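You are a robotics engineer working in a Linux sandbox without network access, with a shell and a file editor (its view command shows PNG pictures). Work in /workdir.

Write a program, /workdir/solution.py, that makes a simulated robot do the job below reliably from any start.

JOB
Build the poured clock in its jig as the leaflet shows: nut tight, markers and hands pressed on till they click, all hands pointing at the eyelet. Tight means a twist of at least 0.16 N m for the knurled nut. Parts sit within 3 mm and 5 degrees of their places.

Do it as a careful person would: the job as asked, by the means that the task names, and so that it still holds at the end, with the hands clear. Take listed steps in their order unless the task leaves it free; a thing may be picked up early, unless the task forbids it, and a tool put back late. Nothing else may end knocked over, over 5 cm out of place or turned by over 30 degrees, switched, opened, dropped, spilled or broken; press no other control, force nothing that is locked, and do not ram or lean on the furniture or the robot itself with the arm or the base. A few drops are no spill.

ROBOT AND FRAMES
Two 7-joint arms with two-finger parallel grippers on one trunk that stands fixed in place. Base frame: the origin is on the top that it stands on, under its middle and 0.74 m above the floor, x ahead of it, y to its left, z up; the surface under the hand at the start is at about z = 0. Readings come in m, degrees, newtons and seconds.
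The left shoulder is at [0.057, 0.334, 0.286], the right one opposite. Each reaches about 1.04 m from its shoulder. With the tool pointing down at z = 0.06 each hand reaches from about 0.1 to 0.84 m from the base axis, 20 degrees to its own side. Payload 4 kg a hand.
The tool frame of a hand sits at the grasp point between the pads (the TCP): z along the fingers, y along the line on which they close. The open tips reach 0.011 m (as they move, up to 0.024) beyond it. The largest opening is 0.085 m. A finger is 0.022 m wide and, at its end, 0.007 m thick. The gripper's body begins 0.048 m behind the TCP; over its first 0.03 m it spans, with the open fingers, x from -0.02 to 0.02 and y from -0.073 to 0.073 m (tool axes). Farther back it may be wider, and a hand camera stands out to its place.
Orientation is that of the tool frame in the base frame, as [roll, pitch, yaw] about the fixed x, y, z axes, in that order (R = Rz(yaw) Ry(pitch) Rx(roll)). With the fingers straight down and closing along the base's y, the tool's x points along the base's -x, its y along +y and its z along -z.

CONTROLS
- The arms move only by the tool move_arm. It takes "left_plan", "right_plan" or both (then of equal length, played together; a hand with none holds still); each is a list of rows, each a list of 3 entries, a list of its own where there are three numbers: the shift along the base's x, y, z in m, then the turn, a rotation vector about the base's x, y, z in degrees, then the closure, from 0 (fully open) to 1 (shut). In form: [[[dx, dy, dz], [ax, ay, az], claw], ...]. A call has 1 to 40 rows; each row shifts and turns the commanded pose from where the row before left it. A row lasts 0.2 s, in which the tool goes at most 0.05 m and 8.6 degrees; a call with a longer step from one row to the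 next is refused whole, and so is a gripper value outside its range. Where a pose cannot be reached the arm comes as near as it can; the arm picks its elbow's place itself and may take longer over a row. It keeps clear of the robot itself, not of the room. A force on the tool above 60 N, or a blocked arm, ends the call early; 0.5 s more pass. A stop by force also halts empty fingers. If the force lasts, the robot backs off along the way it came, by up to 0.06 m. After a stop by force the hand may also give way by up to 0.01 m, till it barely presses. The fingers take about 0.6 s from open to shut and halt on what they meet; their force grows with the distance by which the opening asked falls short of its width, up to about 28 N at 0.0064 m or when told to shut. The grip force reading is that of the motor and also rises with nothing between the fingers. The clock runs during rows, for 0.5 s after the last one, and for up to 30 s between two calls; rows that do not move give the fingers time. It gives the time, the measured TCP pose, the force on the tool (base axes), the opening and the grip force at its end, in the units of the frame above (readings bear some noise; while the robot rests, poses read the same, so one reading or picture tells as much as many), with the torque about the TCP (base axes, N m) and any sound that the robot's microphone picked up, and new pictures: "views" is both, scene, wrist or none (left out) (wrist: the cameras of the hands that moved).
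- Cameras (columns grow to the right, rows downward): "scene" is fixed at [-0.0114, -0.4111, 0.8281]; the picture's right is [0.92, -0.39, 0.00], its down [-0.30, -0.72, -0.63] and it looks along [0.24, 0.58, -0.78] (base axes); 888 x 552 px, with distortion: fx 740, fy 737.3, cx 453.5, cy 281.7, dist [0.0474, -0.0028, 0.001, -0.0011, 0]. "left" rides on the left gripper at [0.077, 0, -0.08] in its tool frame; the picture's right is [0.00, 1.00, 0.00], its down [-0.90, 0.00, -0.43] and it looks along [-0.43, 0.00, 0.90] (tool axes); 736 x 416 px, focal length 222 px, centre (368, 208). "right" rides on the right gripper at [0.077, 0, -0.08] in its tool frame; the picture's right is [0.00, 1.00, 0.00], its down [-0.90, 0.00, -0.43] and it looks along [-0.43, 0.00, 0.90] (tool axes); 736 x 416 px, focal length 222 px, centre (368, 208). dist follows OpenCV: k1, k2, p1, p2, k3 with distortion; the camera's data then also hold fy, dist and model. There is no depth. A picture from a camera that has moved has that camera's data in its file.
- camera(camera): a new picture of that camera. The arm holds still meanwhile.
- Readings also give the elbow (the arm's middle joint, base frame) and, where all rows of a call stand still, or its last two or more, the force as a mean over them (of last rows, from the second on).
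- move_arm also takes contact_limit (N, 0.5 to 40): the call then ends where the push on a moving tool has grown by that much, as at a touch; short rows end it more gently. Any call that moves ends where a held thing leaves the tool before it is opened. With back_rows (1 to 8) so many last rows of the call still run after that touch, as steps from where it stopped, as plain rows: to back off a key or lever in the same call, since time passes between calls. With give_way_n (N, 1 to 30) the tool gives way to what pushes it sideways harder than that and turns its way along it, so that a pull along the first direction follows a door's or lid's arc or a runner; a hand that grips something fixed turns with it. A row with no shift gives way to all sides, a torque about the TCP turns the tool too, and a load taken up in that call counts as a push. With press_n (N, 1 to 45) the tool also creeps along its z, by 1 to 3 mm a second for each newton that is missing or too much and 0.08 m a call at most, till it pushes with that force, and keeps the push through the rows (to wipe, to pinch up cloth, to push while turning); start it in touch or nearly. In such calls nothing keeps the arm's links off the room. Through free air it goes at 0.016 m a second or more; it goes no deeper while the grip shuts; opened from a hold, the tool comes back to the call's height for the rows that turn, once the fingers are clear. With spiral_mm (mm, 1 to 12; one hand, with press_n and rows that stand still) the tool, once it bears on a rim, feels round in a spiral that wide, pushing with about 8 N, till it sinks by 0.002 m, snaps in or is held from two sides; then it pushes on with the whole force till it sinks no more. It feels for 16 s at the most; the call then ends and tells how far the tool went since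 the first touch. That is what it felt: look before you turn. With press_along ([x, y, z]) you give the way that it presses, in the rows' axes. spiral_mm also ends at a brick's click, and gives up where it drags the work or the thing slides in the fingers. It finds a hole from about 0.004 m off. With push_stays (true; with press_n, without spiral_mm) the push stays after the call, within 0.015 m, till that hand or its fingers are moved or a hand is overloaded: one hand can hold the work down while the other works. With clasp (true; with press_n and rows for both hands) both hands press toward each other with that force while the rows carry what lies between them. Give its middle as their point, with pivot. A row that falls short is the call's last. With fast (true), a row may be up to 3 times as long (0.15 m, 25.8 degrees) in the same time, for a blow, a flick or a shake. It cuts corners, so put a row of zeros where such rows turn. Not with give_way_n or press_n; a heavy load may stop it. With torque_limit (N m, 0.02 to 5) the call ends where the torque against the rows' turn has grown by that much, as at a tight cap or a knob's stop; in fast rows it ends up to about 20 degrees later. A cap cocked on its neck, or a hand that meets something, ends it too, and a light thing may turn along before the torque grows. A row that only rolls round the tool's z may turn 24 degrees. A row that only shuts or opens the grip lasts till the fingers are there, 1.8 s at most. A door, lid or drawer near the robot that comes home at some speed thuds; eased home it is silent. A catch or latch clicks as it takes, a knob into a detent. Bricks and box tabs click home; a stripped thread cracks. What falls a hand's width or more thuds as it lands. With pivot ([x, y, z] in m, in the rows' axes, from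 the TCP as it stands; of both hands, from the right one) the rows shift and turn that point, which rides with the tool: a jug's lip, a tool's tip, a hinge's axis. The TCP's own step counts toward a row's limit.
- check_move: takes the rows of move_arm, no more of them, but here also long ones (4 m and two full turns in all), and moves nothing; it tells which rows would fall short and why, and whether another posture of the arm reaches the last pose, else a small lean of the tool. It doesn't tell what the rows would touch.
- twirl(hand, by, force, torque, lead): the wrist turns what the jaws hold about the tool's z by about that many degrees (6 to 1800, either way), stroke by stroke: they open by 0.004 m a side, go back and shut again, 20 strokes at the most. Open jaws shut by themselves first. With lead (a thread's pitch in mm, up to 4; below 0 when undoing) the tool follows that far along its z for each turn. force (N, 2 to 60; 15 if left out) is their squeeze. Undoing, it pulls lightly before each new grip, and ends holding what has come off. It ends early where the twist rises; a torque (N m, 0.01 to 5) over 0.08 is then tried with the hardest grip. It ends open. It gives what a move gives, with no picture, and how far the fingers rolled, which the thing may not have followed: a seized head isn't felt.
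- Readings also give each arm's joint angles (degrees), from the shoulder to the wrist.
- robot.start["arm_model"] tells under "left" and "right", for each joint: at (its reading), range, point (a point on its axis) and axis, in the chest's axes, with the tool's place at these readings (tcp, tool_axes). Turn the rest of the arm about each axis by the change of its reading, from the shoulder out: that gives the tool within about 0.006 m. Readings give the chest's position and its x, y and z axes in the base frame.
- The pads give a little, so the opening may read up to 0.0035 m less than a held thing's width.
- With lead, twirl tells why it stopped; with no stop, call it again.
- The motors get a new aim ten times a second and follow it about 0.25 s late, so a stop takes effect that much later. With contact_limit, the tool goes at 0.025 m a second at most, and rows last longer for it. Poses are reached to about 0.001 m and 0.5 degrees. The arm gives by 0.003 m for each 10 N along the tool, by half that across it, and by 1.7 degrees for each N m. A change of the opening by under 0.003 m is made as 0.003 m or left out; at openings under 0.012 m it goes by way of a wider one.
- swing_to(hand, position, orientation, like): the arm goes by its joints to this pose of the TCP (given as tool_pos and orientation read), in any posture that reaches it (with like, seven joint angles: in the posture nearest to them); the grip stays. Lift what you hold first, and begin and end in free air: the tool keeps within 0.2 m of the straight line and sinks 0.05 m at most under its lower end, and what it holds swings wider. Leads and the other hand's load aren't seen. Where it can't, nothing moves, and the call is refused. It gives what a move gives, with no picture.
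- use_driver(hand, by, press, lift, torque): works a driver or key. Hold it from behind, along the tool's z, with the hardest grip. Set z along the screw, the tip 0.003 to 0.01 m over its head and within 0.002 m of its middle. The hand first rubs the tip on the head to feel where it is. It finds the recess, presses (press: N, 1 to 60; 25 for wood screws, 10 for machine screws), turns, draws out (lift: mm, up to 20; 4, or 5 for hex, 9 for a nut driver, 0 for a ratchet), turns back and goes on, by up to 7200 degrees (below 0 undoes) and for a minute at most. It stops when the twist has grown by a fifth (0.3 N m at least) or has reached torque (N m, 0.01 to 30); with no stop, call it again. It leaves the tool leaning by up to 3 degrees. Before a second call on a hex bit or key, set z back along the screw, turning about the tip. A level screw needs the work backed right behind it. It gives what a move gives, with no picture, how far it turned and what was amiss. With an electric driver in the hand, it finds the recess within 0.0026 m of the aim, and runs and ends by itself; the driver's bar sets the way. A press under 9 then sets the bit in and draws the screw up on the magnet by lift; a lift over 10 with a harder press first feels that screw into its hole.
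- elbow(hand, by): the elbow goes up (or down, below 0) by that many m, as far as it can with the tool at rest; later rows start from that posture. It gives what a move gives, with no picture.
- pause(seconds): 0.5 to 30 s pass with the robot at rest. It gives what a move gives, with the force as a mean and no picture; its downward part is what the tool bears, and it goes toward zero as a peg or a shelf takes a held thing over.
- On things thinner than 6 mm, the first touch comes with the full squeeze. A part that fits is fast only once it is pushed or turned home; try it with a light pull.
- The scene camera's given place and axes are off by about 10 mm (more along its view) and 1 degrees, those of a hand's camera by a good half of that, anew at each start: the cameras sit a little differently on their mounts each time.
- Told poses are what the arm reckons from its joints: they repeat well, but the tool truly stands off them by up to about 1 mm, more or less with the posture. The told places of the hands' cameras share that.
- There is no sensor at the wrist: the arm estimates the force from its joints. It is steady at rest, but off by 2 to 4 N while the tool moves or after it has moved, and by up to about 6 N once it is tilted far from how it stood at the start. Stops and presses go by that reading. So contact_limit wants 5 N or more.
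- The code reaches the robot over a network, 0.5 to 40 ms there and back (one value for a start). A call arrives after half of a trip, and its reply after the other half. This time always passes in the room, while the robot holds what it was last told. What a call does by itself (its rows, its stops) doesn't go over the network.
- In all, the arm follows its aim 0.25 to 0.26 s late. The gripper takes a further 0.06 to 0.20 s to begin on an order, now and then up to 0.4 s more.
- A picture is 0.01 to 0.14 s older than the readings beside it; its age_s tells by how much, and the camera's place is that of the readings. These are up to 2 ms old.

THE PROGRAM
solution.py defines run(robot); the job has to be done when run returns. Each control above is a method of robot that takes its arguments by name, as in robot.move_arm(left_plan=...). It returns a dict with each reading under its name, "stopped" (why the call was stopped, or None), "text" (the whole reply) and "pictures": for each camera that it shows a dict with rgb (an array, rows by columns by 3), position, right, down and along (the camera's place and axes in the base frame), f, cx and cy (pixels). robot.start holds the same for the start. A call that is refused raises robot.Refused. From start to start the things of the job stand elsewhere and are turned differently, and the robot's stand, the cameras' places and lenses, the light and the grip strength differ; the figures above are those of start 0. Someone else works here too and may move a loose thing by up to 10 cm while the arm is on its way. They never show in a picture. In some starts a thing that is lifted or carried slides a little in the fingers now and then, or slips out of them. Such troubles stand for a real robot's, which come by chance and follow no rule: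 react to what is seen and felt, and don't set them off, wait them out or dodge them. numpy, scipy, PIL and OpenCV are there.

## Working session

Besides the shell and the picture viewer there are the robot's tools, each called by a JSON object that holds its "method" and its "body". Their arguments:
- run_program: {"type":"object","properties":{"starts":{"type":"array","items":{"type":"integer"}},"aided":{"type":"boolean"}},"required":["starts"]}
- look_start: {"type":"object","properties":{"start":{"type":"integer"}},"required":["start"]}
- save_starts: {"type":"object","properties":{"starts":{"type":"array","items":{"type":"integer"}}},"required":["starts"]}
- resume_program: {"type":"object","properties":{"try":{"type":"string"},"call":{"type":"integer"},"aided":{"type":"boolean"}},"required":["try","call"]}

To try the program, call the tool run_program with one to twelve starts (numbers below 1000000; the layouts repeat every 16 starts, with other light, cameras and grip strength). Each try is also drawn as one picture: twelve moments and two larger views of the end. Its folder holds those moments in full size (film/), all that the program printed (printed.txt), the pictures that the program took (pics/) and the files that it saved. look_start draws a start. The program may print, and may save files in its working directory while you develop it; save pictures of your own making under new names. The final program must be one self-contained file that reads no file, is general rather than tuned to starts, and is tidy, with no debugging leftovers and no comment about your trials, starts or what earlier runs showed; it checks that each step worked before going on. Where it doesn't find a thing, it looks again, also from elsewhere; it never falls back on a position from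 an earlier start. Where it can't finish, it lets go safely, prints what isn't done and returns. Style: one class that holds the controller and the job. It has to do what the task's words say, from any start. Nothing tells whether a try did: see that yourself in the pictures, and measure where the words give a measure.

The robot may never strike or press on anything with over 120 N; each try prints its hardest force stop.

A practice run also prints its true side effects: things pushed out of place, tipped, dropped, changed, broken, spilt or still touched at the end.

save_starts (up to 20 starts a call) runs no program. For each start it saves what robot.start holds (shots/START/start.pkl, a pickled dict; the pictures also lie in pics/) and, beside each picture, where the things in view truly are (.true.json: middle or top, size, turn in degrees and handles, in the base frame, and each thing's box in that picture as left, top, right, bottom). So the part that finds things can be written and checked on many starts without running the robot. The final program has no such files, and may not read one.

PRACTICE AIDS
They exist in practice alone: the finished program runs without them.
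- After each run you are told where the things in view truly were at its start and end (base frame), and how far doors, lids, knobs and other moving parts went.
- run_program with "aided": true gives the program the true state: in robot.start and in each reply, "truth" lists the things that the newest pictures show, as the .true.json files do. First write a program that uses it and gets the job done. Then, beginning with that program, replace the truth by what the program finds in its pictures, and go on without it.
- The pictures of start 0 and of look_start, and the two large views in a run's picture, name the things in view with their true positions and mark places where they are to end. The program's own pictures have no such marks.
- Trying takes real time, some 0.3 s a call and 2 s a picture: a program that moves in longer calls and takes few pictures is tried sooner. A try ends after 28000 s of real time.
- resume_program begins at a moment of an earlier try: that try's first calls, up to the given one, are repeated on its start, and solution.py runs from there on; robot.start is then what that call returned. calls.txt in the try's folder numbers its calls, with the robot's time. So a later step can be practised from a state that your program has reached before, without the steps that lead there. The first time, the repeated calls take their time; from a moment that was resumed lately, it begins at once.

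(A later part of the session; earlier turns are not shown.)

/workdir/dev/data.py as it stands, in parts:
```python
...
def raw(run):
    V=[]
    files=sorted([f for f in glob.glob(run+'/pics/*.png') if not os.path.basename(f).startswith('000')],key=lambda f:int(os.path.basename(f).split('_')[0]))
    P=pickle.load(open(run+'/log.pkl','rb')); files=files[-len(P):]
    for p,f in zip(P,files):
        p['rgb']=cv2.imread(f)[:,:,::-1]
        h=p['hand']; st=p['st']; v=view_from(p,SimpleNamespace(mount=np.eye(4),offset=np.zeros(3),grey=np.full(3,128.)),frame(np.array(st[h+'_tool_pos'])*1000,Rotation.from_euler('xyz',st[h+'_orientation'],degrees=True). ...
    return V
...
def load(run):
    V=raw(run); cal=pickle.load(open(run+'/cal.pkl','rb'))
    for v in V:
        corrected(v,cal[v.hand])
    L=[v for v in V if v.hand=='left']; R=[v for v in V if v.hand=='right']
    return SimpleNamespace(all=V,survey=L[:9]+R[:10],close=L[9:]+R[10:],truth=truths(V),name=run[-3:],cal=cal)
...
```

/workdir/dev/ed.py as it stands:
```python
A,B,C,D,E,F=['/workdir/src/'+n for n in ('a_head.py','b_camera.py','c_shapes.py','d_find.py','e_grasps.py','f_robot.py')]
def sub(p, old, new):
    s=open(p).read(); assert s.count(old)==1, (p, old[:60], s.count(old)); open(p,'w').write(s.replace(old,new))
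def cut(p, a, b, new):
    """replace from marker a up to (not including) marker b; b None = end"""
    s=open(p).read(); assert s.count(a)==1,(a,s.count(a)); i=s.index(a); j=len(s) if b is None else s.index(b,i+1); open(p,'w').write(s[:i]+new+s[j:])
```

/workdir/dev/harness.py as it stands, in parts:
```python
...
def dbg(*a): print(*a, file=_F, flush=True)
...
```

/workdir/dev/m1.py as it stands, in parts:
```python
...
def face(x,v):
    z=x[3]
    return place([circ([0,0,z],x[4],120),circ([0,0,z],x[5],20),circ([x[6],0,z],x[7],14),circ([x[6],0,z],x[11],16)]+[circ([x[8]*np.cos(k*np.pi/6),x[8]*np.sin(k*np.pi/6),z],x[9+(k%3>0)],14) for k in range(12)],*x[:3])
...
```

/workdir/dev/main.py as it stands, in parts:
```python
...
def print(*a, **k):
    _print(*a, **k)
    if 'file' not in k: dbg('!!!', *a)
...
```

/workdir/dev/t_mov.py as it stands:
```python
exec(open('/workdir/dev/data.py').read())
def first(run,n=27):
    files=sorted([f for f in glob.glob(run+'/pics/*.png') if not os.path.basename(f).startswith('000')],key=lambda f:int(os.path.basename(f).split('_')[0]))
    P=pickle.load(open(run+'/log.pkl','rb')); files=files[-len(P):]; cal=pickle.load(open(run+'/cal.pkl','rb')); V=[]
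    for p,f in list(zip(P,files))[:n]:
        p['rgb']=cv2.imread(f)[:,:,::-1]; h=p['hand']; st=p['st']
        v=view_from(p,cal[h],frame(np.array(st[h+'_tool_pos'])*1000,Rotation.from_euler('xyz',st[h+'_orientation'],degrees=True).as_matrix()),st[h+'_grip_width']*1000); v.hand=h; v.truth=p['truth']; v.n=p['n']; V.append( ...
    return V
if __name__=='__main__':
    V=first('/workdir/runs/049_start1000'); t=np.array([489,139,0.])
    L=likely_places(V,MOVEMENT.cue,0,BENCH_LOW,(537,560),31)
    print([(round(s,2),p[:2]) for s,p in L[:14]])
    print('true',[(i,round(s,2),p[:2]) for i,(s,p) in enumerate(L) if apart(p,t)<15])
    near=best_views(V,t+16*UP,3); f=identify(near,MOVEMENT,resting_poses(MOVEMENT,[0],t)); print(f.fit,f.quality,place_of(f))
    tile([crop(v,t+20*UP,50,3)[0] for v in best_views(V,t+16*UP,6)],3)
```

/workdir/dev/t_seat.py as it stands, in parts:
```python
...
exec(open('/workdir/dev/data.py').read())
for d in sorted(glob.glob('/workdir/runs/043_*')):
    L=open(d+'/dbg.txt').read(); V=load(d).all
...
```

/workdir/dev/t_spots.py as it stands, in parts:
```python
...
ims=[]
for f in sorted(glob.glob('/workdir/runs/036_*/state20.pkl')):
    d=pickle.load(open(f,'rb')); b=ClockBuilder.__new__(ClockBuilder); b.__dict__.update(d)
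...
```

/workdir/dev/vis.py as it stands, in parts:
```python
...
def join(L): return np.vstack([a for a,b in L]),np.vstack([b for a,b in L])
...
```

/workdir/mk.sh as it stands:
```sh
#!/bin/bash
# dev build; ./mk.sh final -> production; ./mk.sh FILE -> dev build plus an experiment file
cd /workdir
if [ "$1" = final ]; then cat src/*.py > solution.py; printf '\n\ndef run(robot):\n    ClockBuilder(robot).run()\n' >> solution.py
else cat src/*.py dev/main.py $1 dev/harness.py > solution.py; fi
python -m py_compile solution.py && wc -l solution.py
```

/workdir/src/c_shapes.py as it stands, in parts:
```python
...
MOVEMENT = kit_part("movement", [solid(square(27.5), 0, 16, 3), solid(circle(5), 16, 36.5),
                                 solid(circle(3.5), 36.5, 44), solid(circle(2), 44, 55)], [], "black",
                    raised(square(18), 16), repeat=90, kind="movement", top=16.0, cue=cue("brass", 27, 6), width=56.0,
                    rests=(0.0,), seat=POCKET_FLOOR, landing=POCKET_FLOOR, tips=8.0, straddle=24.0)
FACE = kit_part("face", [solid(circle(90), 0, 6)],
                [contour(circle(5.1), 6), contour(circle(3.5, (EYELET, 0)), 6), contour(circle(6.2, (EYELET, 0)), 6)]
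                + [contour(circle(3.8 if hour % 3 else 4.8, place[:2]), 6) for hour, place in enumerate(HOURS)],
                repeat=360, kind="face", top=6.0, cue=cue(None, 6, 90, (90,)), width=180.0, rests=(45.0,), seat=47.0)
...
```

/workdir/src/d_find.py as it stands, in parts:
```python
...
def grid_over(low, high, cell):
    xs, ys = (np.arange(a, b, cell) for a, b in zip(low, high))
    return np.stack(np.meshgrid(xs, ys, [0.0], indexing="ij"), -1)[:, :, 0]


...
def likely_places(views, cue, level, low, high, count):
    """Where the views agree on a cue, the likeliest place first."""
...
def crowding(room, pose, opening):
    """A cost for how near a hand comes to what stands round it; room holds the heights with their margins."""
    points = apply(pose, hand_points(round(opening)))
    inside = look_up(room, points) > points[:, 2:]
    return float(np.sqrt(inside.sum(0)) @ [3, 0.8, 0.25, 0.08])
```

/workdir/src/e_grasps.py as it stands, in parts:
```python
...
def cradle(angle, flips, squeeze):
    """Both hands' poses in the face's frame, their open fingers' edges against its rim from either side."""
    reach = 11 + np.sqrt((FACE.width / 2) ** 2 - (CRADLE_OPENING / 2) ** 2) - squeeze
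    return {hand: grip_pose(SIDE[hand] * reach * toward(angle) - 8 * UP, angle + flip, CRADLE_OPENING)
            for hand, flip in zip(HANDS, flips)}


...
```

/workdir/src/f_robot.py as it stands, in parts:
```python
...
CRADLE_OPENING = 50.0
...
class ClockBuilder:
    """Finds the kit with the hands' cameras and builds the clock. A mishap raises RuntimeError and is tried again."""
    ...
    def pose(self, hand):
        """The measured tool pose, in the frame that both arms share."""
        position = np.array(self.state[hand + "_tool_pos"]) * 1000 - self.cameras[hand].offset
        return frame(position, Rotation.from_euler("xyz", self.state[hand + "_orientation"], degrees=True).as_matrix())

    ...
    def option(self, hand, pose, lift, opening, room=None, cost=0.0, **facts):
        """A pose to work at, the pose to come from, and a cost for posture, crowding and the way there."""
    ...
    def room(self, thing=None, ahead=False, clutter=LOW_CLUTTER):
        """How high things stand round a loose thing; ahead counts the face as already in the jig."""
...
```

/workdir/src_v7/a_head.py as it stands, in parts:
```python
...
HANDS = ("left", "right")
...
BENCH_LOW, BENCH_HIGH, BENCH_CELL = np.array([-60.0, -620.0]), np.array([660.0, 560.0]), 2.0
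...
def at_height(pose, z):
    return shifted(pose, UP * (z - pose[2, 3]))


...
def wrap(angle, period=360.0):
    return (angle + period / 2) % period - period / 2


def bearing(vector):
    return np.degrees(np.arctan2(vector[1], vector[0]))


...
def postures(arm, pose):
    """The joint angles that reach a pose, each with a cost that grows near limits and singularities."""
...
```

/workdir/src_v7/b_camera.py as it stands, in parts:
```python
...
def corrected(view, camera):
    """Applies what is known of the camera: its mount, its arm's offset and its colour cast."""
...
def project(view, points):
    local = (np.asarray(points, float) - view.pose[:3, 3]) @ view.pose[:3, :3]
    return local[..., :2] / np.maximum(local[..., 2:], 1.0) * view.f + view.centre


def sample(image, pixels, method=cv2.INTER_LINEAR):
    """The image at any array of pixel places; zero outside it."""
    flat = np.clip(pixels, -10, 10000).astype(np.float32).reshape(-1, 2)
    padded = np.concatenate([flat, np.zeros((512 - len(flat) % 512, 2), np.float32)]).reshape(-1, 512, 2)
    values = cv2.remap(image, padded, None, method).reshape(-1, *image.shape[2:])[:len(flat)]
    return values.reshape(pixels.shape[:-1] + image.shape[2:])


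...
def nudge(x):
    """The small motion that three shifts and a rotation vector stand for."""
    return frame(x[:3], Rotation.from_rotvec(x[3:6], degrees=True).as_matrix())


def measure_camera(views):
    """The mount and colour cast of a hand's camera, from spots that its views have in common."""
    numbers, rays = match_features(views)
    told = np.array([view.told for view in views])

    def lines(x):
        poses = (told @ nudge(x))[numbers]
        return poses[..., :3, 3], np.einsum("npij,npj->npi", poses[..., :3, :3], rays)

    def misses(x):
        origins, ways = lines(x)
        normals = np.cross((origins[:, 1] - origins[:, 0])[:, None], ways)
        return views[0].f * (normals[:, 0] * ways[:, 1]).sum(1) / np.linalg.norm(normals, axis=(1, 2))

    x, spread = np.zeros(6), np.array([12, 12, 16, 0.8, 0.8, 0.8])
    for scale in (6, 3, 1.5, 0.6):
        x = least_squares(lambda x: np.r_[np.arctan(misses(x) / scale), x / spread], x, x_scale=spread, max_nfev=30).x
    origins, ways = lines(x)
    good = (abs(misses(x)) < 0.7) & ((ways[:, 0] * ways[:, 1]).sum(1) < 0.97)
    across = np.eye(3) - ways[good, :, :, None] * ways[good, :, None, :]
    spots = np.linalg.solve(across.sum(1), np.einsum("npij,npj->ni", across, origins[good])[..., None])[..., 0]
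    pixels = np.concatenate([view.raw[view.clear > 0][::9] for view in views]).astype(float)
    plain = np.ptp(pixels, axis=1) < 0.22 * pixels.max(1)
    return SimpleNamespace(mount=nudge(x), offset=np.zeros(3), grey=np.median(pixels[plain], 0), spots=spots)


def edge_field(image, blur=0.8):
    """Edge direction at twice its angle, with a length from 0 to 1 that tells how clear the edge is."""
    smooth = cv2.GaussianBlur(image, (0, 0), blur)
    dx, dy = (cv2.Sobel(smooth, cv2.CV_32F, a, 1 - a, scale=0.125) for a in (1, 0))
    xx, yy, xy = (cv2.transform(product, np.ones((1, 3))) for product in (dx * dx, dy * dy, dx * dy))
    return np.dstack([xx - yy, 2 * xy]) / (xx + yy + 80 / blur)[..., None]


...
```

View /workdir/v/a.png

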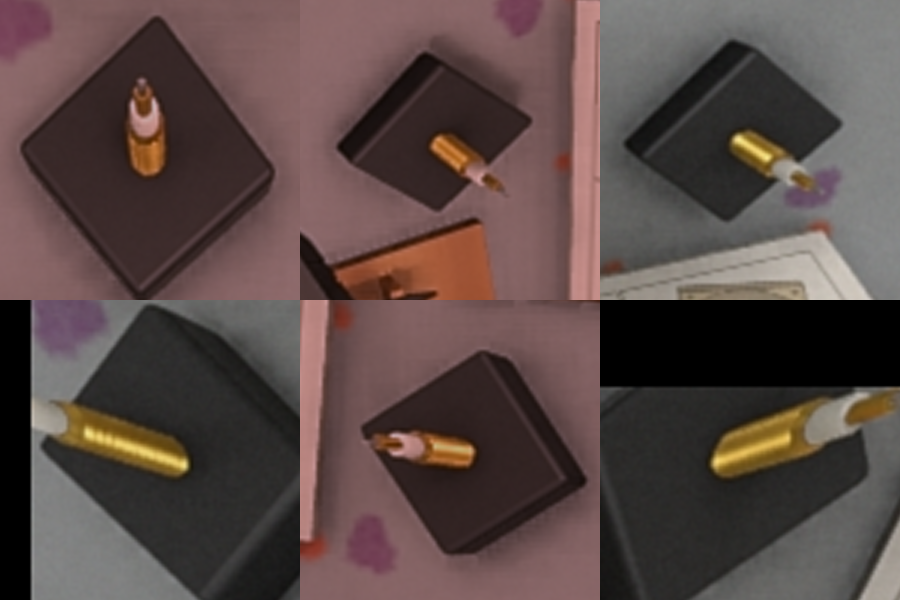

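```bash
cd /workdir && cat > dev/t_grey.py <<'EOF'
__name__='x'
exec(open('/workdir/dev/t_mov.py').read())
def grey_of(views):
    spots = grid_over((0, -350), (500, 400), 8).reshape(-1, 3)
    pixels = np.concatenate([sample(view.raw, places)[sample(view.clear, places) > 0] for view in views for places in [project(view, spots)]]).astype(float)
    grey = np.median(pixels, 0); g0=grey
    for _ in range(3):
        balanced = pixels / grey
        m = np.ptp(balanced, axis=1) < 0.12 * balanced.max(1)
        grey = np.median(pixels[m], 0)
    return grey, g0, m.mean()
for run in sorted(glob.glob('/workdir/runs/049_*')+glob.glob('/workdir/runs/043_*')+glob.glob('/workdir/runs/036_*')+glob.glob('/workdir/runs/041_*')):
    try: V=first(run); cal=pickle.load(open(run+'/cal.pkl','rb'))
    except Exception as e: continue
    out=[]
    for h in HANDS:
        g,g0,m=grey_of([v for v in V if v.hand==h]); o=cal[h].grey
        out.append('%s old %s ratio %s share %.2f'%(h[0],o.astype(int),np.round(g/o,2),m))
    print(run[14:].replace('start',''),' | '.join(out))
EOF
time python dev/t_grey.py
```

```text
036_47 l old [141 140 135] ratio [0.99 0.99 0.99] share 0.62 | r old [129 136 137] ratio [0.99 1.   1.  ] share 0.63
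036_50 l old [161 162 156] ratio [1.03 1.02 1.04] share 0.63 | r old [168 165 158] ratio [0.99 1.   1.  ] share 0.63
036_52 l old [145 147 143] ratio [1.02 1.01 1.03] share 0.62 | r old [143 142 137] ratio [1.01 1.01 1.02] share 0.63
036_53 l old [148 160 160] ratio [1.01 1.01 1.02] share 0.68 | r old [147 158 160] ratio [0.99 1.01 1.01] share 0.64
036_54 l old [153 162 160] ratio [1.03 1.01 1.04] share 0.76 | r old [128 144 149] ratio [0.98 0.98 0.99] share 0.67
036_55 l old [132 135 132] ratio [1.02 1.02 1.03] share 0.65 | r old [141 144 142] ratio [1.01 1.01 1.01] share 0.63
036_56 l old [133 133 130] ratio [1.04 1.05 1.05] share 0.63 | r old [134 137 134] ratio [1.01 1.01 1.01] share 0.64
036_57 l old [151 155 147] ratio [1.01 1.01 1.02] share 0.64 | r old [158 154 147] ratio [0.99 0.99 0.99] share 0.64
036_58 l old [132 136 131] ratio [1.02 1.02 1.03] share 0.66 | r old [139 144 141] ratio [0.99 0.99 1.  ] share 0.64
036_60 l old [134 140 138] ratio [1.01 1.01 1.04] share 0.65 | r old [140 148 150] ratio [1.   1.01 1.01] share 0.63
041_72 l old [124 131 130] ratio [0.98 0.98 0.99] share 0.63 | r old [125 127 126] ratio [1.01 1.02 1.02] share 0.65
041_73 l old [160 161 159] ratio [1.01 1.01 1.01] share 0.64 | r old [170 175 178] ratio [0.99 0.99 0.99] share 0.64
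041_74 l old [150 166 163] ratio [1.01 1.   1.01] share 0.66 | r old [144 154 156] ratio [0.99 0.99 0.99] share 0.64
041_75 l old [138 140 135] ratio [1. 1. 1.] share 0.66 | r old [139 143 143] ratio [0.99 0.99 0.99] share 0.63
041_76 l old [142 149 146] ratio [1.   1.   1.01] share 0.66 | r old [130 135 136] ratio [0.99 1.   1.  ] share 0.62
041_77 l old [178 175 170] ratio [1.02 1.02 1.03] share 0.64 | r old [152 154 148] ratio [0.99 0.99 0.99] share 0.64
041_78 l old [142 145 138] ratio [1.   0.99 1.01] share 0.66 | r old [139 144 138] ratio [0.96 0.97 0.96] share 0.61
041_79 l old [135 135 130] ratio [1.01 1.01 1.01] share 0.62 | r old [144 146 140] ratio [0.99 0.99 0.99] share 0.63
041_80 l old [134 137 136] ratio [1.01 1.02 1.03] share 0.59 | r old [142 138 133] ratio [1.   1.01 1.02] share 0.61
041_81 l old [146 150 148] ratio [1.03 1.03 1.03] share 0.67 | r old [142 149 152] ratio [0.99 0.99 1.  ] share 0.64
043_82 l old [167 156 145] ratio [1.02 1.03 1.03] share 0.62 | r old [162 158 152] ratio [1.   1.   1.01] share 0.64
043_83 l old [129 134 137] ratio [0.98 0.99 0.99] share 0.67 | r old [152 155 162] ratio [0.99 1.   1.01] share 0.64
043_84 l old [129 130 137] ratio [1.04 1.05 1.05] share 0.61 | r old [152 150 146] ratio [1.   1.01 1.01] share 0.63
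043_85 l old [142 148 154] ratio [1.01 1.01 1.02] share 0.69 | r old [158 160 162] ratio [0.98 0.99 1.  ] share 0.63
043_86 l old [119 131 133] ratio [1.05 1.05 1.05] share 0.75 | r old [125 129 128] ratio [0.97 0.97 0.98] share 0.67
043_87 l old [143 149 141] ratio [1.01 1.01 1.01] share 0.64 | r old [156 153 144] ratio [0.99 1.   0.99] share 0.63
043_88 l old [135 140 137] ratio [1.01 1.01 1.02] share 0.63 | r old [151 156 156] ratio [0.97 0.98 0.99] share 0.65
043_89 l old [143 154 160] ratio [1.   1.01 1.01] share 0.65 | r old [169 172 172] ratio [0.99 0.99 0.99] share 0.65
043_90 l old [142 144 136] ratio [1.02 1.02 1.03] share 0.66 | r old [157 161 153] ratio [0.99 0.99 1.  ] share 0.64
043_91 l old [153 160 159] ratio [0.99 0.98 1.  ] share 0.66 | r old [170 177 180] ratio [0.97 0.98 0.98] share 0.63
049_1000 l old [166 183 158] ratio [1.01 0.75 0.77] share 0.62 | r old [137 136 130] ratio [1.   1.01 1.01] share 0.65
049_1003 l old [140 142 135] ratio [1.02 1.01 1.02] share 0.66 | r old [163 161 155] ratio [0.99 0.99 1.  ] share 0.63
049_1004 l old [141 157 166] ratio [1.01 1.01 1.02] share 0.65 | r old [135 148 149] ratio [1.   1.01 1.01] share 0.63
049_1005 l old [144 143 136] ratio [1.03 1.02 1.03] share 0.64 | r old [143 144 138] ratio [1.   1.   1.01] share 0.64
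049_1006 l old [135 136 129] ratio [0.99 0.98 0.99] share 0.66 | r old [122 118 110] ratio [0.95 0.96 0.96] share 0.62
049_1007 l old [124 134 134] ratio [0.98 0.97 0.98] share 0.61 | r old [125 132 129] ratio [1.01 1.01 1.02] share 0.63
049_1008 l old [152 152 144] ratio [1.04 1.03 1.04] share 0.59 | r old [160 160 150] ratio [1.01 1.01 1.01] share 0.62
049_1009 l old [176 177 169] ratio [1.01 1.01 1.02] share 0.68 | r old [154 157 154] ratio [1.01 1.   1.01] share 0.65
049_92 l old [166 164 152] ratio [0.99 0.99 0.99] share 0.65 | r old [143 148 147] ratio [1.   1.01 1.02] share 0.64
049_93 l old [155 161 164] ratio [1.01 1.02 1.02] share 0.65 | r old [162 167 169] ratio [0.99 0.99 1.  ] share 0.65
real	0m27.251s
user	0m24.269s
sys	0m0.968s
```

```bash
cd /workdir && cat > /tmp/e5.py <<'EOF'
import sys; sys.path.insert(0,'/workdir/dev')
from ed import *
cut(B, '''    pixels = np.concatenate([view.raw[view.clear > 0][::9]''', 'def edge_field', '''    return SimpleNamespace(mount=nudge(x), offset=np.zeros(3), grey=table_colour(views), spots=spots)


def table_colour(views):
    """The commonest colour on the bench, which is that of its grey top."""
    spots = grid_over((0, -350), (500, 400), 8).reshape(-1, 3)
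    shown = np.concatenate([sample(view.raw, pixels)[sample(view.clear, pixels) > 0]
                            for view in views for pixels in [project(view, spots)]])
    grey = np.median(shown, 0)
    for _ in range(3):
        grey = np.median(shown[np.ptp(shown / grey, axis=1) < 0.12 * (shown / grey).max(1)], 0)
    return grey


''')
EOF
python /tmp/e5.py; cat > /tmp/t.py <<'EOF'
__name__='x'
exec(open('/workdir/dev/t_mov.py').read())
V=first('/workdir/runs/049_start1000'); cal=pickle.load(open('/workdir/runs/049_start1000/cal.pkl','rb'))
for h in HANDS:
    cal[h].grey=table_colour([v for v in V if v.hand==h]); print(cal[h].grey)
for v in V: corrected(v,cal[v.hand])
L=likely_places(V,MOVEMENT.cue,0,BENCH_LOW,(537,560),31); print([(round(float(s),2),p[:2]) for s,p in L[:5]])
EOF
python /tmp/t.py; for s in 1004 1005 1008 1009 92 93; do echo == $s; grep -A400 -m1 "==== step 2" runs/049_start$s/dbg.txt | grep -E "^  \* (DROP|seek|picked)|!!!|==== step [34]|stock" | sed '/==== step 3/q' | cut -c1-170 | head -12; grep -m2 -E "stock (face|movement)" runs/049_start$s/dbg.txt | cut -c1-60;  done
```

```text
[167. 138. 121.]
[137. 137. 131.]
[(0.82, array([531., 328.])), (0.74, array([487.5, 139. ])), (0.52, array([ 469.5, -215. ])), (0.44, array([ 483., -209.])), (0.42, array([ 492., -464.]))]
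== 1004
  * picked movement mount w56.0 force 24.2
!!! Trying again: the movement left the fingers.
  * seek movement [292.9 -51.9  30.7] ax[ 0.2 -0.   1. ] yaw0.3 q0.66 TRUE [297. -50.  61.] tilt12 yaw-90.0
  * picked movement move w56.0 force 23.6
  * picked movement mount w56.0 force 23.7
==== step 3 rubber washer after call 167 t=281
  * stock face [309.3 139.   45. ] ax[-0. -0.  1.] yaw11.2 q
  * stock movement [469.1 153.8   0. ] ax[ 0. -0.  1.] yaw26
== 1005
  * picked movement mount w56.0 force 30.1
  * DROP movement row 14 of 21 [340.3  51.4  97.1]
!!! Trying again: the movement left the fingers.
  * seek movement [388.5 137.8  -0. ] ax[ 0. -0.  1.] yaw81.6 q0.63 TRUE [388. 138.  27.] tilt0 yaw-98.0
  * picked movement mount w56.0 force 29.5
==== step 3 rubber washer after call 124 t=200
  * stock face [261.2 213.5  45. ] ax[-0.  0.  1.] yaw23.1 q
  * stock movement [454.1 295.    0. ] ax[-0.  0.  1.] yaw4.
== 1008
  * picked movement mount w55.9 force 24.5
  * DROP movement row 7 of 15 [361.6 165.9  97.8]
!!! Trying again: the movement left the fingers.
  * seek movement [381.7 205.7   4.5] ax[0.1 0.2 1. ] yaw74.9 q0.65 TRUE [384. 213.  34.] tilt14 yaw75.0
  * picked movement move w55.9 force 25.1
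  * picked movement mount w55.9 force 24.4
==== step 3 rubber washer after call 137 t=221
  * stock face [260.  283.7  45. ] ax[-0.  0.  1.] yaw-8.9 q
  * stock movement [475.9 228.9  -0. ] ax[ 0. -0.  1.] yaw13
== 1009
!!! Trying again: the movement left the fingers.
  * seek movement [404.  205.4  -0. ] ax[0. 0. 1.] yaw0.0 q0.48 TRUE [405. 206.  27.] tilt0 yaw90.0
  * picked movement mount w55.9 force 23.6
==== step 3 rubber washer after call 125 t=217
  * stock face [243.3 193.8  45. ] ax[-0.  0.  1.] yaw19.1 q
  * stock movement [406.1 205.2  -0. ] ax[ 0. -0.  1.] yaw1.
== 92
  * picked movement mount w56.1 force 37.2
==== step 3 rubber washer after call 119 t=176
  * stock face [308.8 141.2  45. ] ax[-0. -0.  1.] yaw11.2 q
  * stock movement [467.9 156.    0. ] ax[ 0. -0.  1.] yaw26
== 93
  * picked movement mount w56.1 force 24.9
  * DROP movement row 15 of 21 [330.3  35.1  97.4]
!!! Trying again: the movement left the fingers.
  * seek movement [326.8  32.   36.7] ax[-0.1 -0.2  1. ] yaw-69.8 q0.69 TRUE [324.  25.  65.] tilt14 yaw-162.0
  * picked movement move w56.1 force 24.5
  * picked movement mount w56.1 force 24.9
==== step 3 rubber washer after call 220 t=395
  * stock face [260.1 214.   45. ] ax[-0.  0.  1.] yaw23.0 q
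  * stock movement [453.  295.4   0. ] ax[-0.  0.  1.] yaw4.
```

```bash
cd /workdir && for s in 1005 92; do echo == $s; sed -n '/==== step 3/,/==== step 5/p' runs/049_start$s/dbg.txt | grep -E "^  \* (DROP|seek|picked|ident|wide|is_seated|top|short|confirm)|!!!|==== step|stopped" | cut -c1-175 | head -32; done
```

```text
== 1005
==== step 3 rubber washer after call 124 t=200
  * confirm rubber washer [ 447.2 -131.7   16. ] ax[-0. -0.  1.] yaw0.0 q0.63 -> (array([ 0.8, -0.2,  0. ]), np.float64(0.79)) TRUE [ 447. -131.   18.] tilt0 yaw-91.0
  * picked rubber washer mount w27.2 force 14.2
  * DROP rubber washer row 4 of 15 [394.9 -79.   81.7]
!!! Trying again: the rubber washer left the fingers.
  * seek rubber washer [413.2 -97.2   3.1] ax[-0.1  0.   1. ] yaw0.0 q0.66 TRUE [413. -97.   6.] tilt18 yaw-89.0
  * confirm rubber washer [413.2 -97.2   3.1] ax[-0.1  0.   1. ] yaw0.0 q0.66 -> (array([-0.1, -0.4, -0. ]), np.float64(0.57)) TRUE [413. -97.   6.] tilt18 yaw-89.0
#155 t237 move_ l [413.8 -96.4  39.6] [-180    0  -61] w22.0 F[-0.7  1.9 -2.2] q[49 50 -2 82  2 48  9]  ['stopped in row 3 (left hand): the held thing left the tool; the comma
!!! Trying again: the rubber washer left the fingers.
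  * seek rubber washer [412.6 -97.2   4.2] ax[-0.2  0.2  1. ] yaw0.8 q0.73 TRUE [412. -97.   6.] tilt18 yaw-91.0
  * confirm rubber washer [412.6 -97.2   4.2] ax[-0.2  0.2  1. ] yaw0.8 q0.73 -> (array([0.5, 0.3, 0. ]), np.float64(0.84)) TRUE [412. -97.   6.] tilt18 yaw-91.0
  * picked rubber washer move w26.4 force 11.1
#179 t268 move_ l [460.3 -59.2  27.5] [-180    0    0] w22.0 F[-0.4 -0.6  1.6] q[ 51  51  12  82 -12  48 -35] {'contact_limit': 5} ['stopped in row 6 (left hand): the force on
  * confirm rubber washer [460. -60.   0.] ax[0. 0. 1.] yaw-0.1 q0.00 -> (array([-1.9,  1.3,  0. ]), np.float64(0.81)) TRUE [457. -58.   2.] tilt0 yaw-90.0
  * picked rubber washer mount w27.2 force 14.9
  * short 0.6 () False
  * is_seated rubber washer True
==== step 4 face after call 196 t=288
  * ident face [261.2 213.4  45. ] ax[-0.  0.  1.] yaw23.3 q0.65 tilt 0.0
!!! Trying again: no face was found.
!!! Trying again: no face was found.
!!! Trying again: no face was found.
!!! Trying again: no face was found.
!!! Trying again: no face was found.
!!! Trying again: no face was found.
!!! Trying again: no face was found.
!!! FAILED STEP no face was found
==== step 5 steel washer after call 721 t=915
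== 92
==== step 3 rubber washer after call 119 t=176
  * confirm rubber washer [ 444.2 -168.7   16. ] ax[-0.  0.  1.] yaw0.0 q0.64 -> (array([ 0.9, -0.6,  0. ]), np.float64(0.72)) TRUE [ 444. -170.   18.] tilt0 yaw-74.0
  * picked rubber washer mount w26.7 force 12.6
  * DROP rubber washer row 13 of 15 [315.3 -49.3 116.5]
!!! Trying again: the rubber washer left the fingers.
#149 t213 move_ l [315.4 -53.5  84.6] [-180    0 -150] w17.5 F[-0.7  0.   0.2] q[ 43  38 -20 101  18  44  78] {'contact_limit': 6.0} ['stopped in row 3 (left hand): the force 
  * short 13.4 () False
  * top rubber washer 13.4
  * is_seated rubber washer False
  * seek rubber washer [ 427.7 -408.8    6. ] ax[-0. -0.  1.] yaw-0.0 q0.46 TRUE [315. -37.  53.] tilt0 yaw-62.0
  * confirm rubber washer [ 427.7 -408.8    6. ] ax[-0. -0.  1.] yaw-0.0 q0.46 -> None TRUE [315. -37.  53.] tilt0 yaw-62.0
  * seek rubber washer [ 413.6 -376.6    6. ] ax[0. 0. 1.] yaw0.0 q0.40 TRUE [315. -37.  53.] tilt0 yaw-62.0
  * confirm rubber washer [ 413.6 -376.6    6. ] ax[0. 0. 1.] yaw0.0 q0.40 -> (array([ 2.7, -0. ,  0. ]), np.float64(0.37)) TRUE [315. -37.  53.] tilt0 yaw-62.0
#374 t561 move_ r [ 416.8 -375.9   39.5] [-180    0  151] w35.3 F[-0.1  1.9  0.9] q[-32  39 -35 122  43  32 116] {'contact_limit': 6} ['stopped in row 5 (right hand): the forc
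!!! Trying again: the fingers did not get down beside the rubber washer.
  * seek rubber washer [ 395.7 -514.7    6. ] ax[-0.  0.  1.] yaw-0.0 q0.48 TRUE [315. -37.  53.] tilt0 yaw-62.0
  * confirm rubber washer [ 395.7 -514.7    6. ] ax[-0.  0.  1.] yaw-0.0 q0.48 -> None TRUE [315. -37.  53.] tilt0 yaw-62.0
  * seek rubber washer [ 397.  -513.8    6. ] ax[-0.  0.  1.] yaw-0.0 q0.44 TRUE [315. -37.  53.] tilt0 yaw-62.0
  * confirm rubber washer [ 397.  -513.8    6. ] ax[-0.  0.  1.] yaw-0.0 q0.44 -> None TRUE [315. -37.  53.] tilt0 yaw-62.0
#601 t896 move_ r [ 397.1 -513.8   37.7] [-180    0  106] w35.6 F[-0.4  1.8 -0.1] q[-30  36  -1 118   2  27 133] {'contact_limit': 6} ['stopped in row 6 (right hand): the forc
!!! Trying again: the fingers did not get down beside the rubber washer.
  * seek rubber washer [ 405.  -531.3    0. ] ax[ 0. -0.  1.] yaw-0.0 q0.42 TRUE [315. -37.  53.] tilt0 yaw-62.0
  * confirm rubber washer [ 405.  -531.3    0. ] ax[ 0. -0.  1.] yaw-0.0 q0.42 -> None TRUE [315. -37.  53.] tilt0 yaw-62.0
  * seek rubber washer [ 406.9 -538.7   -3.8] ax[ 0.  -0.1  1. ] yaw0.1 q0.65 TRUE [315. -37.  53.] tilt0 yaw-62.0
  * confirm rubber washer [ 406.9 -538.7   -3.8] ax[ 0.  -0.1  1. ] yaw0.1 q0.65 -> None TRUE [315. -37.  53.] tilt0 yaw-62.0
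  * seek rubber washer [ 403.9 -524.9   -0. ] ax[-0.  0.  1.] yaw-0.0 q0.45 TRUE [315. -37.  53.] tilt0 yaw-62.0
  * confirm rubber washer [ 403.9 -524.9   -0. ] ax[-0.  0.  1.] yaw-0.0 q0.45 -> None TRUE [315. -37.  53.] tilt0 yaw-62.0
  * seek rubber washer [ 401.7 -516.     6. ] ax[-0. -0.  1.] yaw0.0 q0.51 TRUE [315. -37.  53.] tilt0 yaw-62.0
  * confirm rubber washer [ 401.7 -516.     6. ] ax[-0. -0.  1.] yaw0.0 q0.51 -> None TRUE [315. -37.  53.] tilt0 yaw-62.0
  * seek rubber washer [ 404.9 -531.9   -0. ] ax[ 0. -0.  1.] yaw0.0 q0.48 TRUE [315. -37.  53.] tilt0 yaw-62.0
!!! Trying again: the rubber washer is not where it was seen.
  * confirm rubber washer [ 404.9 -531.9   -0. ] ax[ 0. -0.  1.] yaw0.0 q0.48 -> None TRUE [315. -37.  53.] tilt0 yaw-62.0
```

```bash
cd /workdir && sed -n '/==== step 4/,/==== step 5/p' runs/049_start1005/dbg.txt | head -34 | cut -c1-260; echo; sed -n '/==== step 4/,/==== step 5/p' runs/049_start92/dbg.txt | grep -E "^  \* |!!!|stopped" | head -12 | cut -c1-240
```

```text
==== step 4 face after call 196 t=288
#198 t291 move_ l [336.1 283.5 117.9] [180   0  43] w50.4 F[-1.   0.5 -0.1] q[ 34  16  29 133 -14  34 -37]  
  * over left  [335.3 282.7  57.8] h-137 lean0 cost0.4
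#200 t296 move_ r [187.1 144.2 117.2] [-180    0 -137] w50.4 F[ 0.4 -0.1  0.1] q[ 108   47   58   94  -43   64 -175]  
  * over right  [187.1 144.2  57.8] h43 lean0 cost1.4
#202 cam l
#203 cam r
  * ident face [261.2 213.4  45. ] ax[-0.  0.  1.] yaw23.3 q0.65 tilt 0.0
#204 t298 move_ l [335.2 283.4  57.9] [-180    0   44] w50.4 F[ 0.1 -1.3  0.4] q[ 25  26  20 137 -25  20 -27] r [187.7 143.5  57.5] [-180    0 -137] w50.4 F[-0.1 -1.2  0.5] q[ 105   51   51   97  -47   56 -173]  
#205 t299 move_ l [333.1 281.4  58.1] [-180    0   44] w50.4 F[-0.1  1.7 -1.4] q[ 26  26  20 137 -25  20 -27] r [190.5 146.2  57.7] [-180    0 -137] w50.4 F[-0.4 -0.5  0.1] q[ 105   51   51   97  -47   56 -173]  
#206 t299 move_ l [332.6 280.1  58.2] [-180    0   44] w50.4 F[ 0.6  1.  -1. ] q[ 26  26  20 137 -25  20 -27] r [191.1 147.2  57.7] [-180    0 -137] w50.4 F[-2.1 -2.8  0.5] q[ 105   51   51   96  -47   56 -173]  
#207 t300 move_ l [332.5 279.7  58.6] [180   0  44] w50.4 F[ 3.3  5.4 -1.1] q[ 26  26  20 137 -25  20 -28] r [191.  147.4  57.6] [-180    0 -136] w50.4 F[-4.8 -5.1  1.9] q[ 104   51   51   96  -47   57 -173]  
#208 t301 move_ l [332.7 279.2  58.6] [180   0  43] w50.8 F[5.8 7.5 0.2] q[ 26  26  20 138 -25  20 -27] r [191.  147.5  57.4] [-180    0 -136] w50.4 F[-6.7 -7.5  3.2] q[ 104   51   51   96  -47   57 -172]  
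#209 t306 move_ l [401.7  32.2 101.1] [-180    0   20] w50.4 F[-0.5  0.4 -0.6] q[ 54  35  20 102 -16  46 -47] r [230.4 -31.2 100.6] [ 180    0 -160] w50.0 F[ 0.  -1.1  1.1] q[ 109   42   74  124  -52   56 -164]  
#211 t310 move_ r [ 380.1 -480.   259. ] [-180    0 -120] w85.2 F[-0.1 -1.   0.1] q[ 30  16  71 107 -17  68 -74]  
  * over right  [ 380. -480.  260.] h60 lean0 cost0.1
#213 t312 move_ l [316.1   0.2 140.2] [180   0  68] w85.2 F[-0.9  0.1 -0.5] q[ 77  29  35 108 -21  50 -99]  
  * over left  [315.6  -0.1 140. ] h-112 lean0 cost0.3
#214 cam l
#216 t315 move_ l [316.4   1.  140.4] [-180    0  -12] w85.2 F[-0.6  0.2 -2.8] q[ 61  26  13 107  -7  48 -33]  
  * over left  [315.6  -0.1 140. ] h-192 lean0 cost0.1
#217 cam l
#219 t318 move_ l [316.7   0.7 140.9] [-180    0  -92] w85.2 F[-0.1 -1.5 -2.7] q[ 46  26  -8 106   5  47  36]  
  * over left  [315.6  -0.1 140. ] h88 lean0 cost0.4
#220 cam l
#222 t321 move_ l [316.6   1.1 140.1] [-180    0 -172] w85.2 F[-1.6 -1.5 -2.6] q[ 32  30 -29 106  18  49 103]  
  * over left  [315.6  -0.1 140. ] h8 lean0 cost0.7
#223 cam l
#225 t326 move_ l [384.5 396.  170.5] [ 180    0 -135] w85.2 F[-1.9 -1.8 -0.8] q[-24  15 -14 119   5  47 141]  
#226 cam l
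#228 t328 move_ l [404.4 110.2 170.7] [-180    0 -165] w85.2 F[-0.5  0.1 -1. ] q[ 12  26 -28 105  14  54 118]  
#229 cam l
#231 t331 move_ l [301.2  50.2 171.8] [180  20 -90] w85.2 F[ 0.8  1.3 -0.5] q[54 29 -6 98 14 71 24]  
#232 cam l

  * over right  [ 380. -480.  260.] h-120 lean0 cost0.1
  * over left  [324.2 241.4  57.8] h-99 lean0 cost1.4
  * over right  [293.3  40.9  57.8] h-99 lean0 cost0.0
  * ident face [308.8 141.5  45. ] ax[-0.  0.  1.] yaw11.2 q0.58 tilt 0.0
  * wide face [315.1 -49.8  85.7] ax[-0. -0.  1.] yaw0.4 q0.74 moved [-0.4 -0.7 -2.3]
#2739 t4123 move_ l [348.8  41.4  65.2] [180   0  70] w50.5 F[2.5 2.1 0.7] q[ 76  40  45 114 -42  43 -75] r [ 282.2 -140.    65.6] [-180    0   69] w50.2 F[ 1.   0.  -1.8] q[ 20  28 -27 132  30  26  -2] {'contact_limit': 6} ['stopped in row
  * ident face [311.9 -53.3  47.1] ax[ 0. -0.  1.] yaw-0.1 q0.27 tilt 0.3
!!! Trying again: the face does not sit right.
  * over right  [ 380. -480.  260.] h-120 lean0 cost0.0
  * over left  [346.9  41.9  59.9] h-110 lean0 cost0.2
  * over right  [ 277.1 -148.6   59.8] h-110 lean0 cost0.3
  * ident face [309.4 -56.6  47.1] ax[ 0. -0.  1.] yaw0.1 q0.27 tilt 0.3
```

```bash
cd /workdir && ls runs/049_start1005/pics | sort -n | sed -n 50,64p | tr '\n' ' '; python - <<'EOF'
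import pickle,glob,os,cv2,numpy as np
run='/workdir/runs/049_start1005'
files=sorted([f for f in glob.glob(run+'/pics/*.png') if not os.path.basename(f).startswith('000')],key=lambda f:int(os.path.basename(f).split('_')[0]))
P=pickle.load(open(run+'/log.pkl','rb')); files=files[-len(P):]
ims=[]
for p,f in zip(P,files):
    if p['n'] in (202,203,229,232):
        ims.append(cv2.imread(f)); print(p['n'],[ (t['centre'],t['tilt'],t['yaw']) for t in p['truth'] if 'face' in t['name']])
cv2.imwrite('/workdir/v/a.png',np.vstack([np.hstack(ims[:2]),np.hstack(ims[2:])]))
EOF
grep -h -A7 "ident face" runs/0{36,41,43,49}_*/dbg.txt | grep -c "wide face"; grep -l "face left\|face does not\|face was not" runs/0{29,31,35,36,37,41,43,49}_*/dbg.txt
```

```text
084_left.png 087_left.json 087_left.png 090_left.json 090_left.png 094_left.json 094_left.png 097_left.json 097_left.png 101_left.json 101_left.png 105_left.json 105_left.png 119_left.json 119_left.png 202 [([0.26, 0.214, 0.048], 0, -67.0)]
203 [([0.26, 0.214, 0.048], 0, -67.0)]
229 [([0.274, 0.163, 0.044], 27, -101.0)]
232 [([0.274, 0.163, 0.044], 27, -101.0)]
0
runs/049_start92/dbg.txt
```

View /workdir/v/a.png

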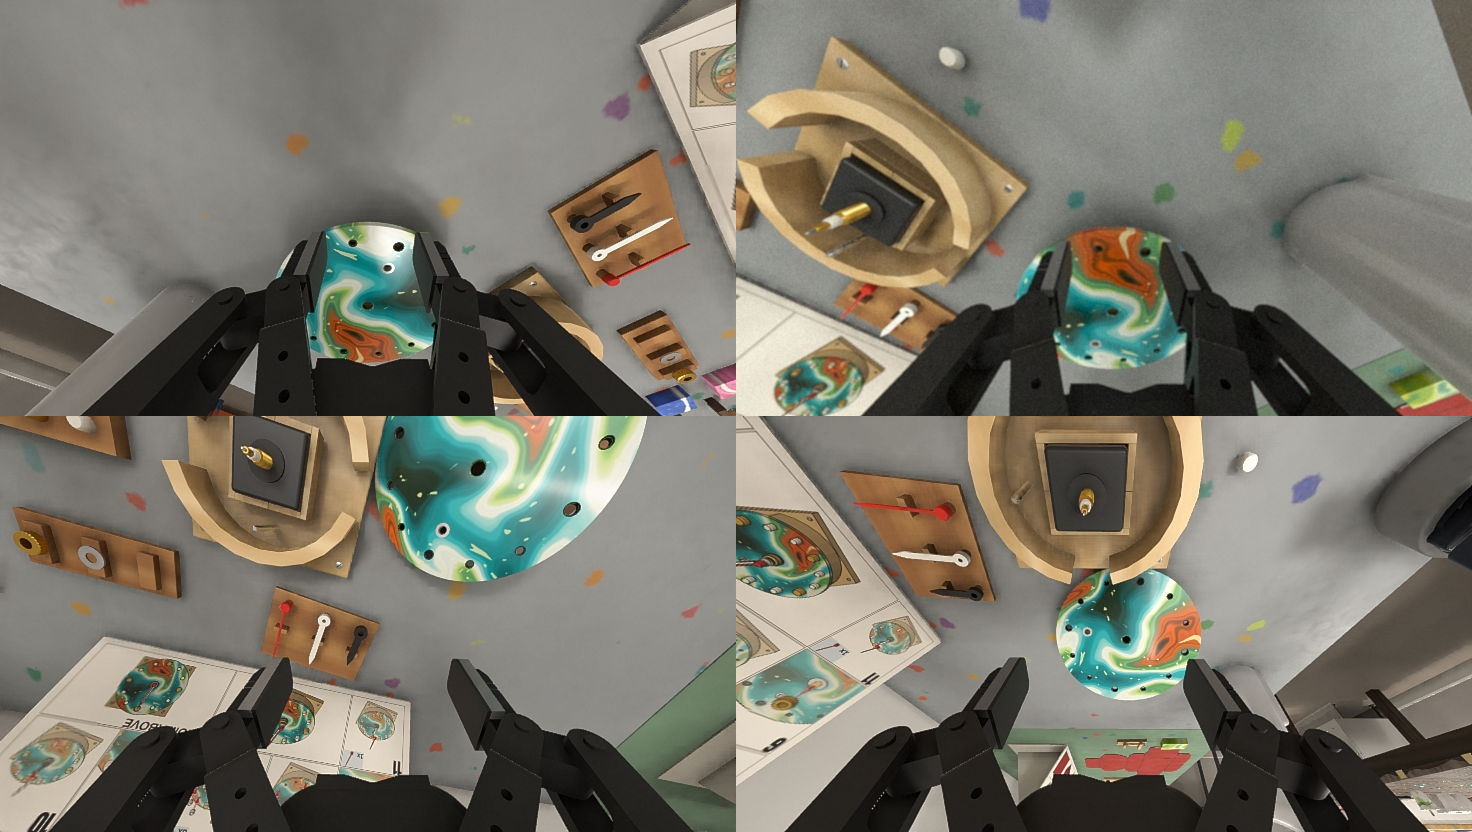

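```bash
cd /workdir && cat > dev/t_face.py <<'EOF'
import re,glob,sys,numpy as np
pat=re.compile(r'([lr]) \[([^\]]*)\] \[([^\]]*)\] w([\d.]+) F\[([^\]]*)\] q\[([^\]]*)\]')
rows=[]
for f in sorted(sum((glob.glob('/workdir/runs/0%s_*/dbg.txt'%r) for r in (sys.argv[1:] or '29 31 35 36 37 41 43 49'.split())),[])):
    L=open(f).read().split('\n')
    two=[i for i,l in enumerate(L) if len(pat.findall(l))==2]
    if len(two)<6: continue
    a,b=[[ [np.array(x.split(),float) for x in (m[1],m[4],m[5])] for m in pat.findall(L[i])] for i in (two[4],two[5])]
    d=lambda s:np.linalg.norm(s[0][0][:2]-s[1][0][:2])
    sq=lambda s:(s[0][1][:2]-s[1][1][:2])@(s[0][0][:2]-s[1][0][:2])/d(s)/2
    rows.append((max(abs(s[i][2][6]) for s in (a,b) for i in (0,1)),f.split('/')[3].replace('start',''),'d %.1f %.1f sq %.1f %.1f'%(d(a),d(b),sq(a),sq(b)),'q7 l %d %d r %d %d'%(a[0][2][6],b[0][2][6],a[1][2][6],b[1][2][6]), 'q4 l %d %d q6 %d'%(a[0][2][3],b[0][2][3],a[0][2][5])))
rows.sort(reverse=True)
for r in rows[:14]: print(*r[1:])
print(len(rows), np.percentile([r[0] for r in rows],[10,50,75,90]))
S=np.array([[float(x) for x in r[2].split() if x not in('d','sq')] for r in rows]); print(np.percentile(S,[0,5,50,95,100],axis=0).round(1))
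EOF
python dev/t_face.py; python - <<'EOF'
import pickle,glob
d=pickle.load(open(glob.glob('/workdir/runs/049_start1005/state4.pkl')[0],'rb')); print(d['arms']['right'].limits.T)
EOF
```

```text
043_88 d 193.5 193.2 sq 10.5 8.2 q7 l 123 63 r -173 -110 q4 l 130 116 q6 22
041_77 d 193.5 193.4 sq 9.9 8.3 q7 l -47 -61 r -173 -164 q4 l 137 102 q6 18
036_56 d 192.6 191.8 sq 11.3 9.0 q7 l 118 59 r -173 -110 q4 l 130 117 q6 23
031_45 d 192.2 192.3 sq 10.1 8.5 q7 l -25 -46 r -173 -164 q4 l 138 103 q6 19
029_40 d 192.5 193.3 sq 9.5 7.6 q7 l 118 60 r -173 -110 q4 l 130 117 q6 23
049_1005 d 193.5 182.7 sq 9.7 0.0 q7 l -27 -47 r -172 -164 q4 l 138 102 q6 20
043_84 d 194.9 194.7 sq 10.8 10.0 q7 l 113 96 r -172 -160 q4 l 124 110 q6 27
037_68 d 193.8 193.8 sq 10.9 10.2 q7 l -18 -46 r -172 -160 q4 l 125 112 q6 28
029_43 d 192.7 192.3 sq 8.6 6.3 q7 l -46 -53 r -170 -158 q4 l 140 95 q6 18
043_91 d 193.1 193.1 sq 10.9 8.5 q7 l -46 -52 r -169 -158 q4 l 140 95 q6 18
041_75 d 192.4 192.4 sq 11.3 7.0 q7 l 100 106 r -169 -157 q4 l 139 94 q6 16
037_61 d 193.5 193.6 sq 9.4 6.2 q7 l 144 122 r -166 -162 q4 l 140 105 q6 18
036_58 d 192.8 192.7 sq 9.6 7.5 q7 l -38 -63 r -164 -147 q4 l 135 102 q6 23
031_42 d 192.0 191.7 sq 10.4 8.0 q7 l -46 -69 r -164 -147 q4 l 135 102 q6 21
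65 [ 87.4 129.  163.  172. ]
[[191.6 182.7   7.6   0. ]
 [192.  191.8   8.2   6.4]
 [192.9 192.8  10.3   9.2]
 [194.  194.   11.8  11.3]
 [194.9 194.7  12.7  11.8]]
[[-175. -126. -175.    2. -175. -117. -175.]
 [ 175.  126.  175.  145.  175.  117.  175.]]
```

```bash
cd /workdir && cat > dev/t_cradle.py <<'EOF'
exec(open('/workdir/dev/data.py').read())
def builder(run,n):
    d=pickle.load(open('/workdir/runs/%s/state%s.pkl'%(run,n),'rb'))
    parts={(p.name,len(p.solids)):p for p in globals().values() if isinstance(p,SimpleNamespace) and hasattr(p,'solids')}
    b=ClockBuilder.__new__(ClockBuilder); b.__dict__.update(d)
    for t in b.loose+b.built+[b.jig,b.anchor]: t.part=parts[t.part.name,len(t.part.solids)]
    return b
if __name__=='__main__':
  for run in sys.argv[1:]:
    b=builder(run,4); face=[t for t in b.loose if t.part is FACE][0]; seat=at_height(b.clock,FACE.seat); room=b.room(face); ways=[]
    for angle in range(0,360,10):
        for flips in ((0,0),(180,180),(180,0),(0,180)):
            O=[b.option(hand,pose@hold,60,CRADLE_OPENING,room) for pose in (face.pose,seat) for hand,hold in cradle(angle,flips,-4).items()]
            across=abs(wrap(bearing(O[0].pose[:3,3]-O[1].pose[:3,3])-90))/60
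            c=sum(o.cost for o in O)+across**2
            if c<np.inf: ways.append((c,angle,flips,across**2,[round(o.cost,1) for o in O],[round(crowding(room,o.pose,50),1) for o in O],[int(postures(b.arms[o.hand],o.pose)[0][1][6]) for o in O]))
    ways.sort(key=lambda w:w[0]); seen=set(); print(run)
    for w in ways:
        if w[2] not in seen: seen.add(w[2]); print('  %.1f'%w[0],w[1],w[2],'across %.1f'%w[3],*[np.array(x) for x in w[4:]])
EOF
python dev/t_cradle.py 049_start1005 043_start88 043_start91 043_start84; echo "049_start1005 4" > dev/resume.txt; echo 4 > dev/last.txt; cat > dev/x30.py <<'EOF'
TRIES = 1
def seek(self, *a): raise RuntimeError('seek skipped')
ClockBuilder.seek = seek
EOF
./mk.sh dev/x30.py
```

```text
049_start1005
  3.9 20 (180, 0) across 0.6 [0.4 1.4 0.1 1.4] [0. 0. 0. 0.] [  3 119 -60  92]
  4.4 20 (180, 180) across 0.6 [0.4 1.5 0.1 1.7] [0. 0. 0. 0.] [  3 -31 -60   4]
  4.6 30 (0, 0) across 0.4 [0.9 1.5 0.5 1.4] [0. 0. 0. 0.] [ 60 130 110 103]
  5.1 30 (0, 180) across 0.4 [0.9 1.6 0.5 1.8] [0. 0. 0. 0.] [ 60 -20 110  18]
043_start88
  4.0 100 (0, 180) across 0.1 [0.4 1.6 0.3 1.6] [0. 0. 0. 0.] [ 58   3 -10  59]
  4.0 70 (0, 0) across 0.7 [0.4 1.5 0.1 1.3] [0. 0. 0. 0.] [  89  125   71 -108]
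  4.8 70 (180, 0) across 0.7 [0.7 1.5 0.6 1.3] [0. 0. 0. 0.] [   7  125 -108 -108]
  5.0 100 (180, 180) across 0.1 [0.8 1.6 0.8 1.6] [0. 0. 0. 0.] [ -8   3 -97  59]
043_start91
  3.9 20 (180, 0) across 0.6 [0.6 1.3 0.  1.4] [0. 0. 0. 0.] [-11 107 -64  90]
  4.5 10 (180, 180) across 0.9 [0.4 1.5 0.  1.7] [0. 0. 0. 0.] [  -6  -47  -55 -100]
  4.9 20 (0, 0) across 0.6 [1.  1.3 0.6 1.4] [0. 0. 0. 0.] [ 50 107 115  90]
  5.5 20 (0, 180) across 0.6 [1.  1.5 0.6 1.8] [0. 0. 0. 0.] [ 50 -35 115 -89]
043_start84
  3.9 30 (0, 0) across 0.8 [0.3 1.4 0.1 1.4] [0. 0. 0. 0.] [ 93 122 116 105]
  4.1 60 (0, 180) across 0.2 [0.4 1.6 0.2 1.8] [0. 0. 0. 0.] [61  2 87  4]
  4.7 90 (180, 0) across 0.0 [1.1 1.5 0.7 1.3] [0.  0.1 0.  0. ] [ -36 -118  -75  -97]
  4.9 90 (180, 180) across 0.0 [1.1 1.6 0.7 1.5] [0.  0.1 0.  0. ] [-36  38 -75  42]
1775 solution.py
```

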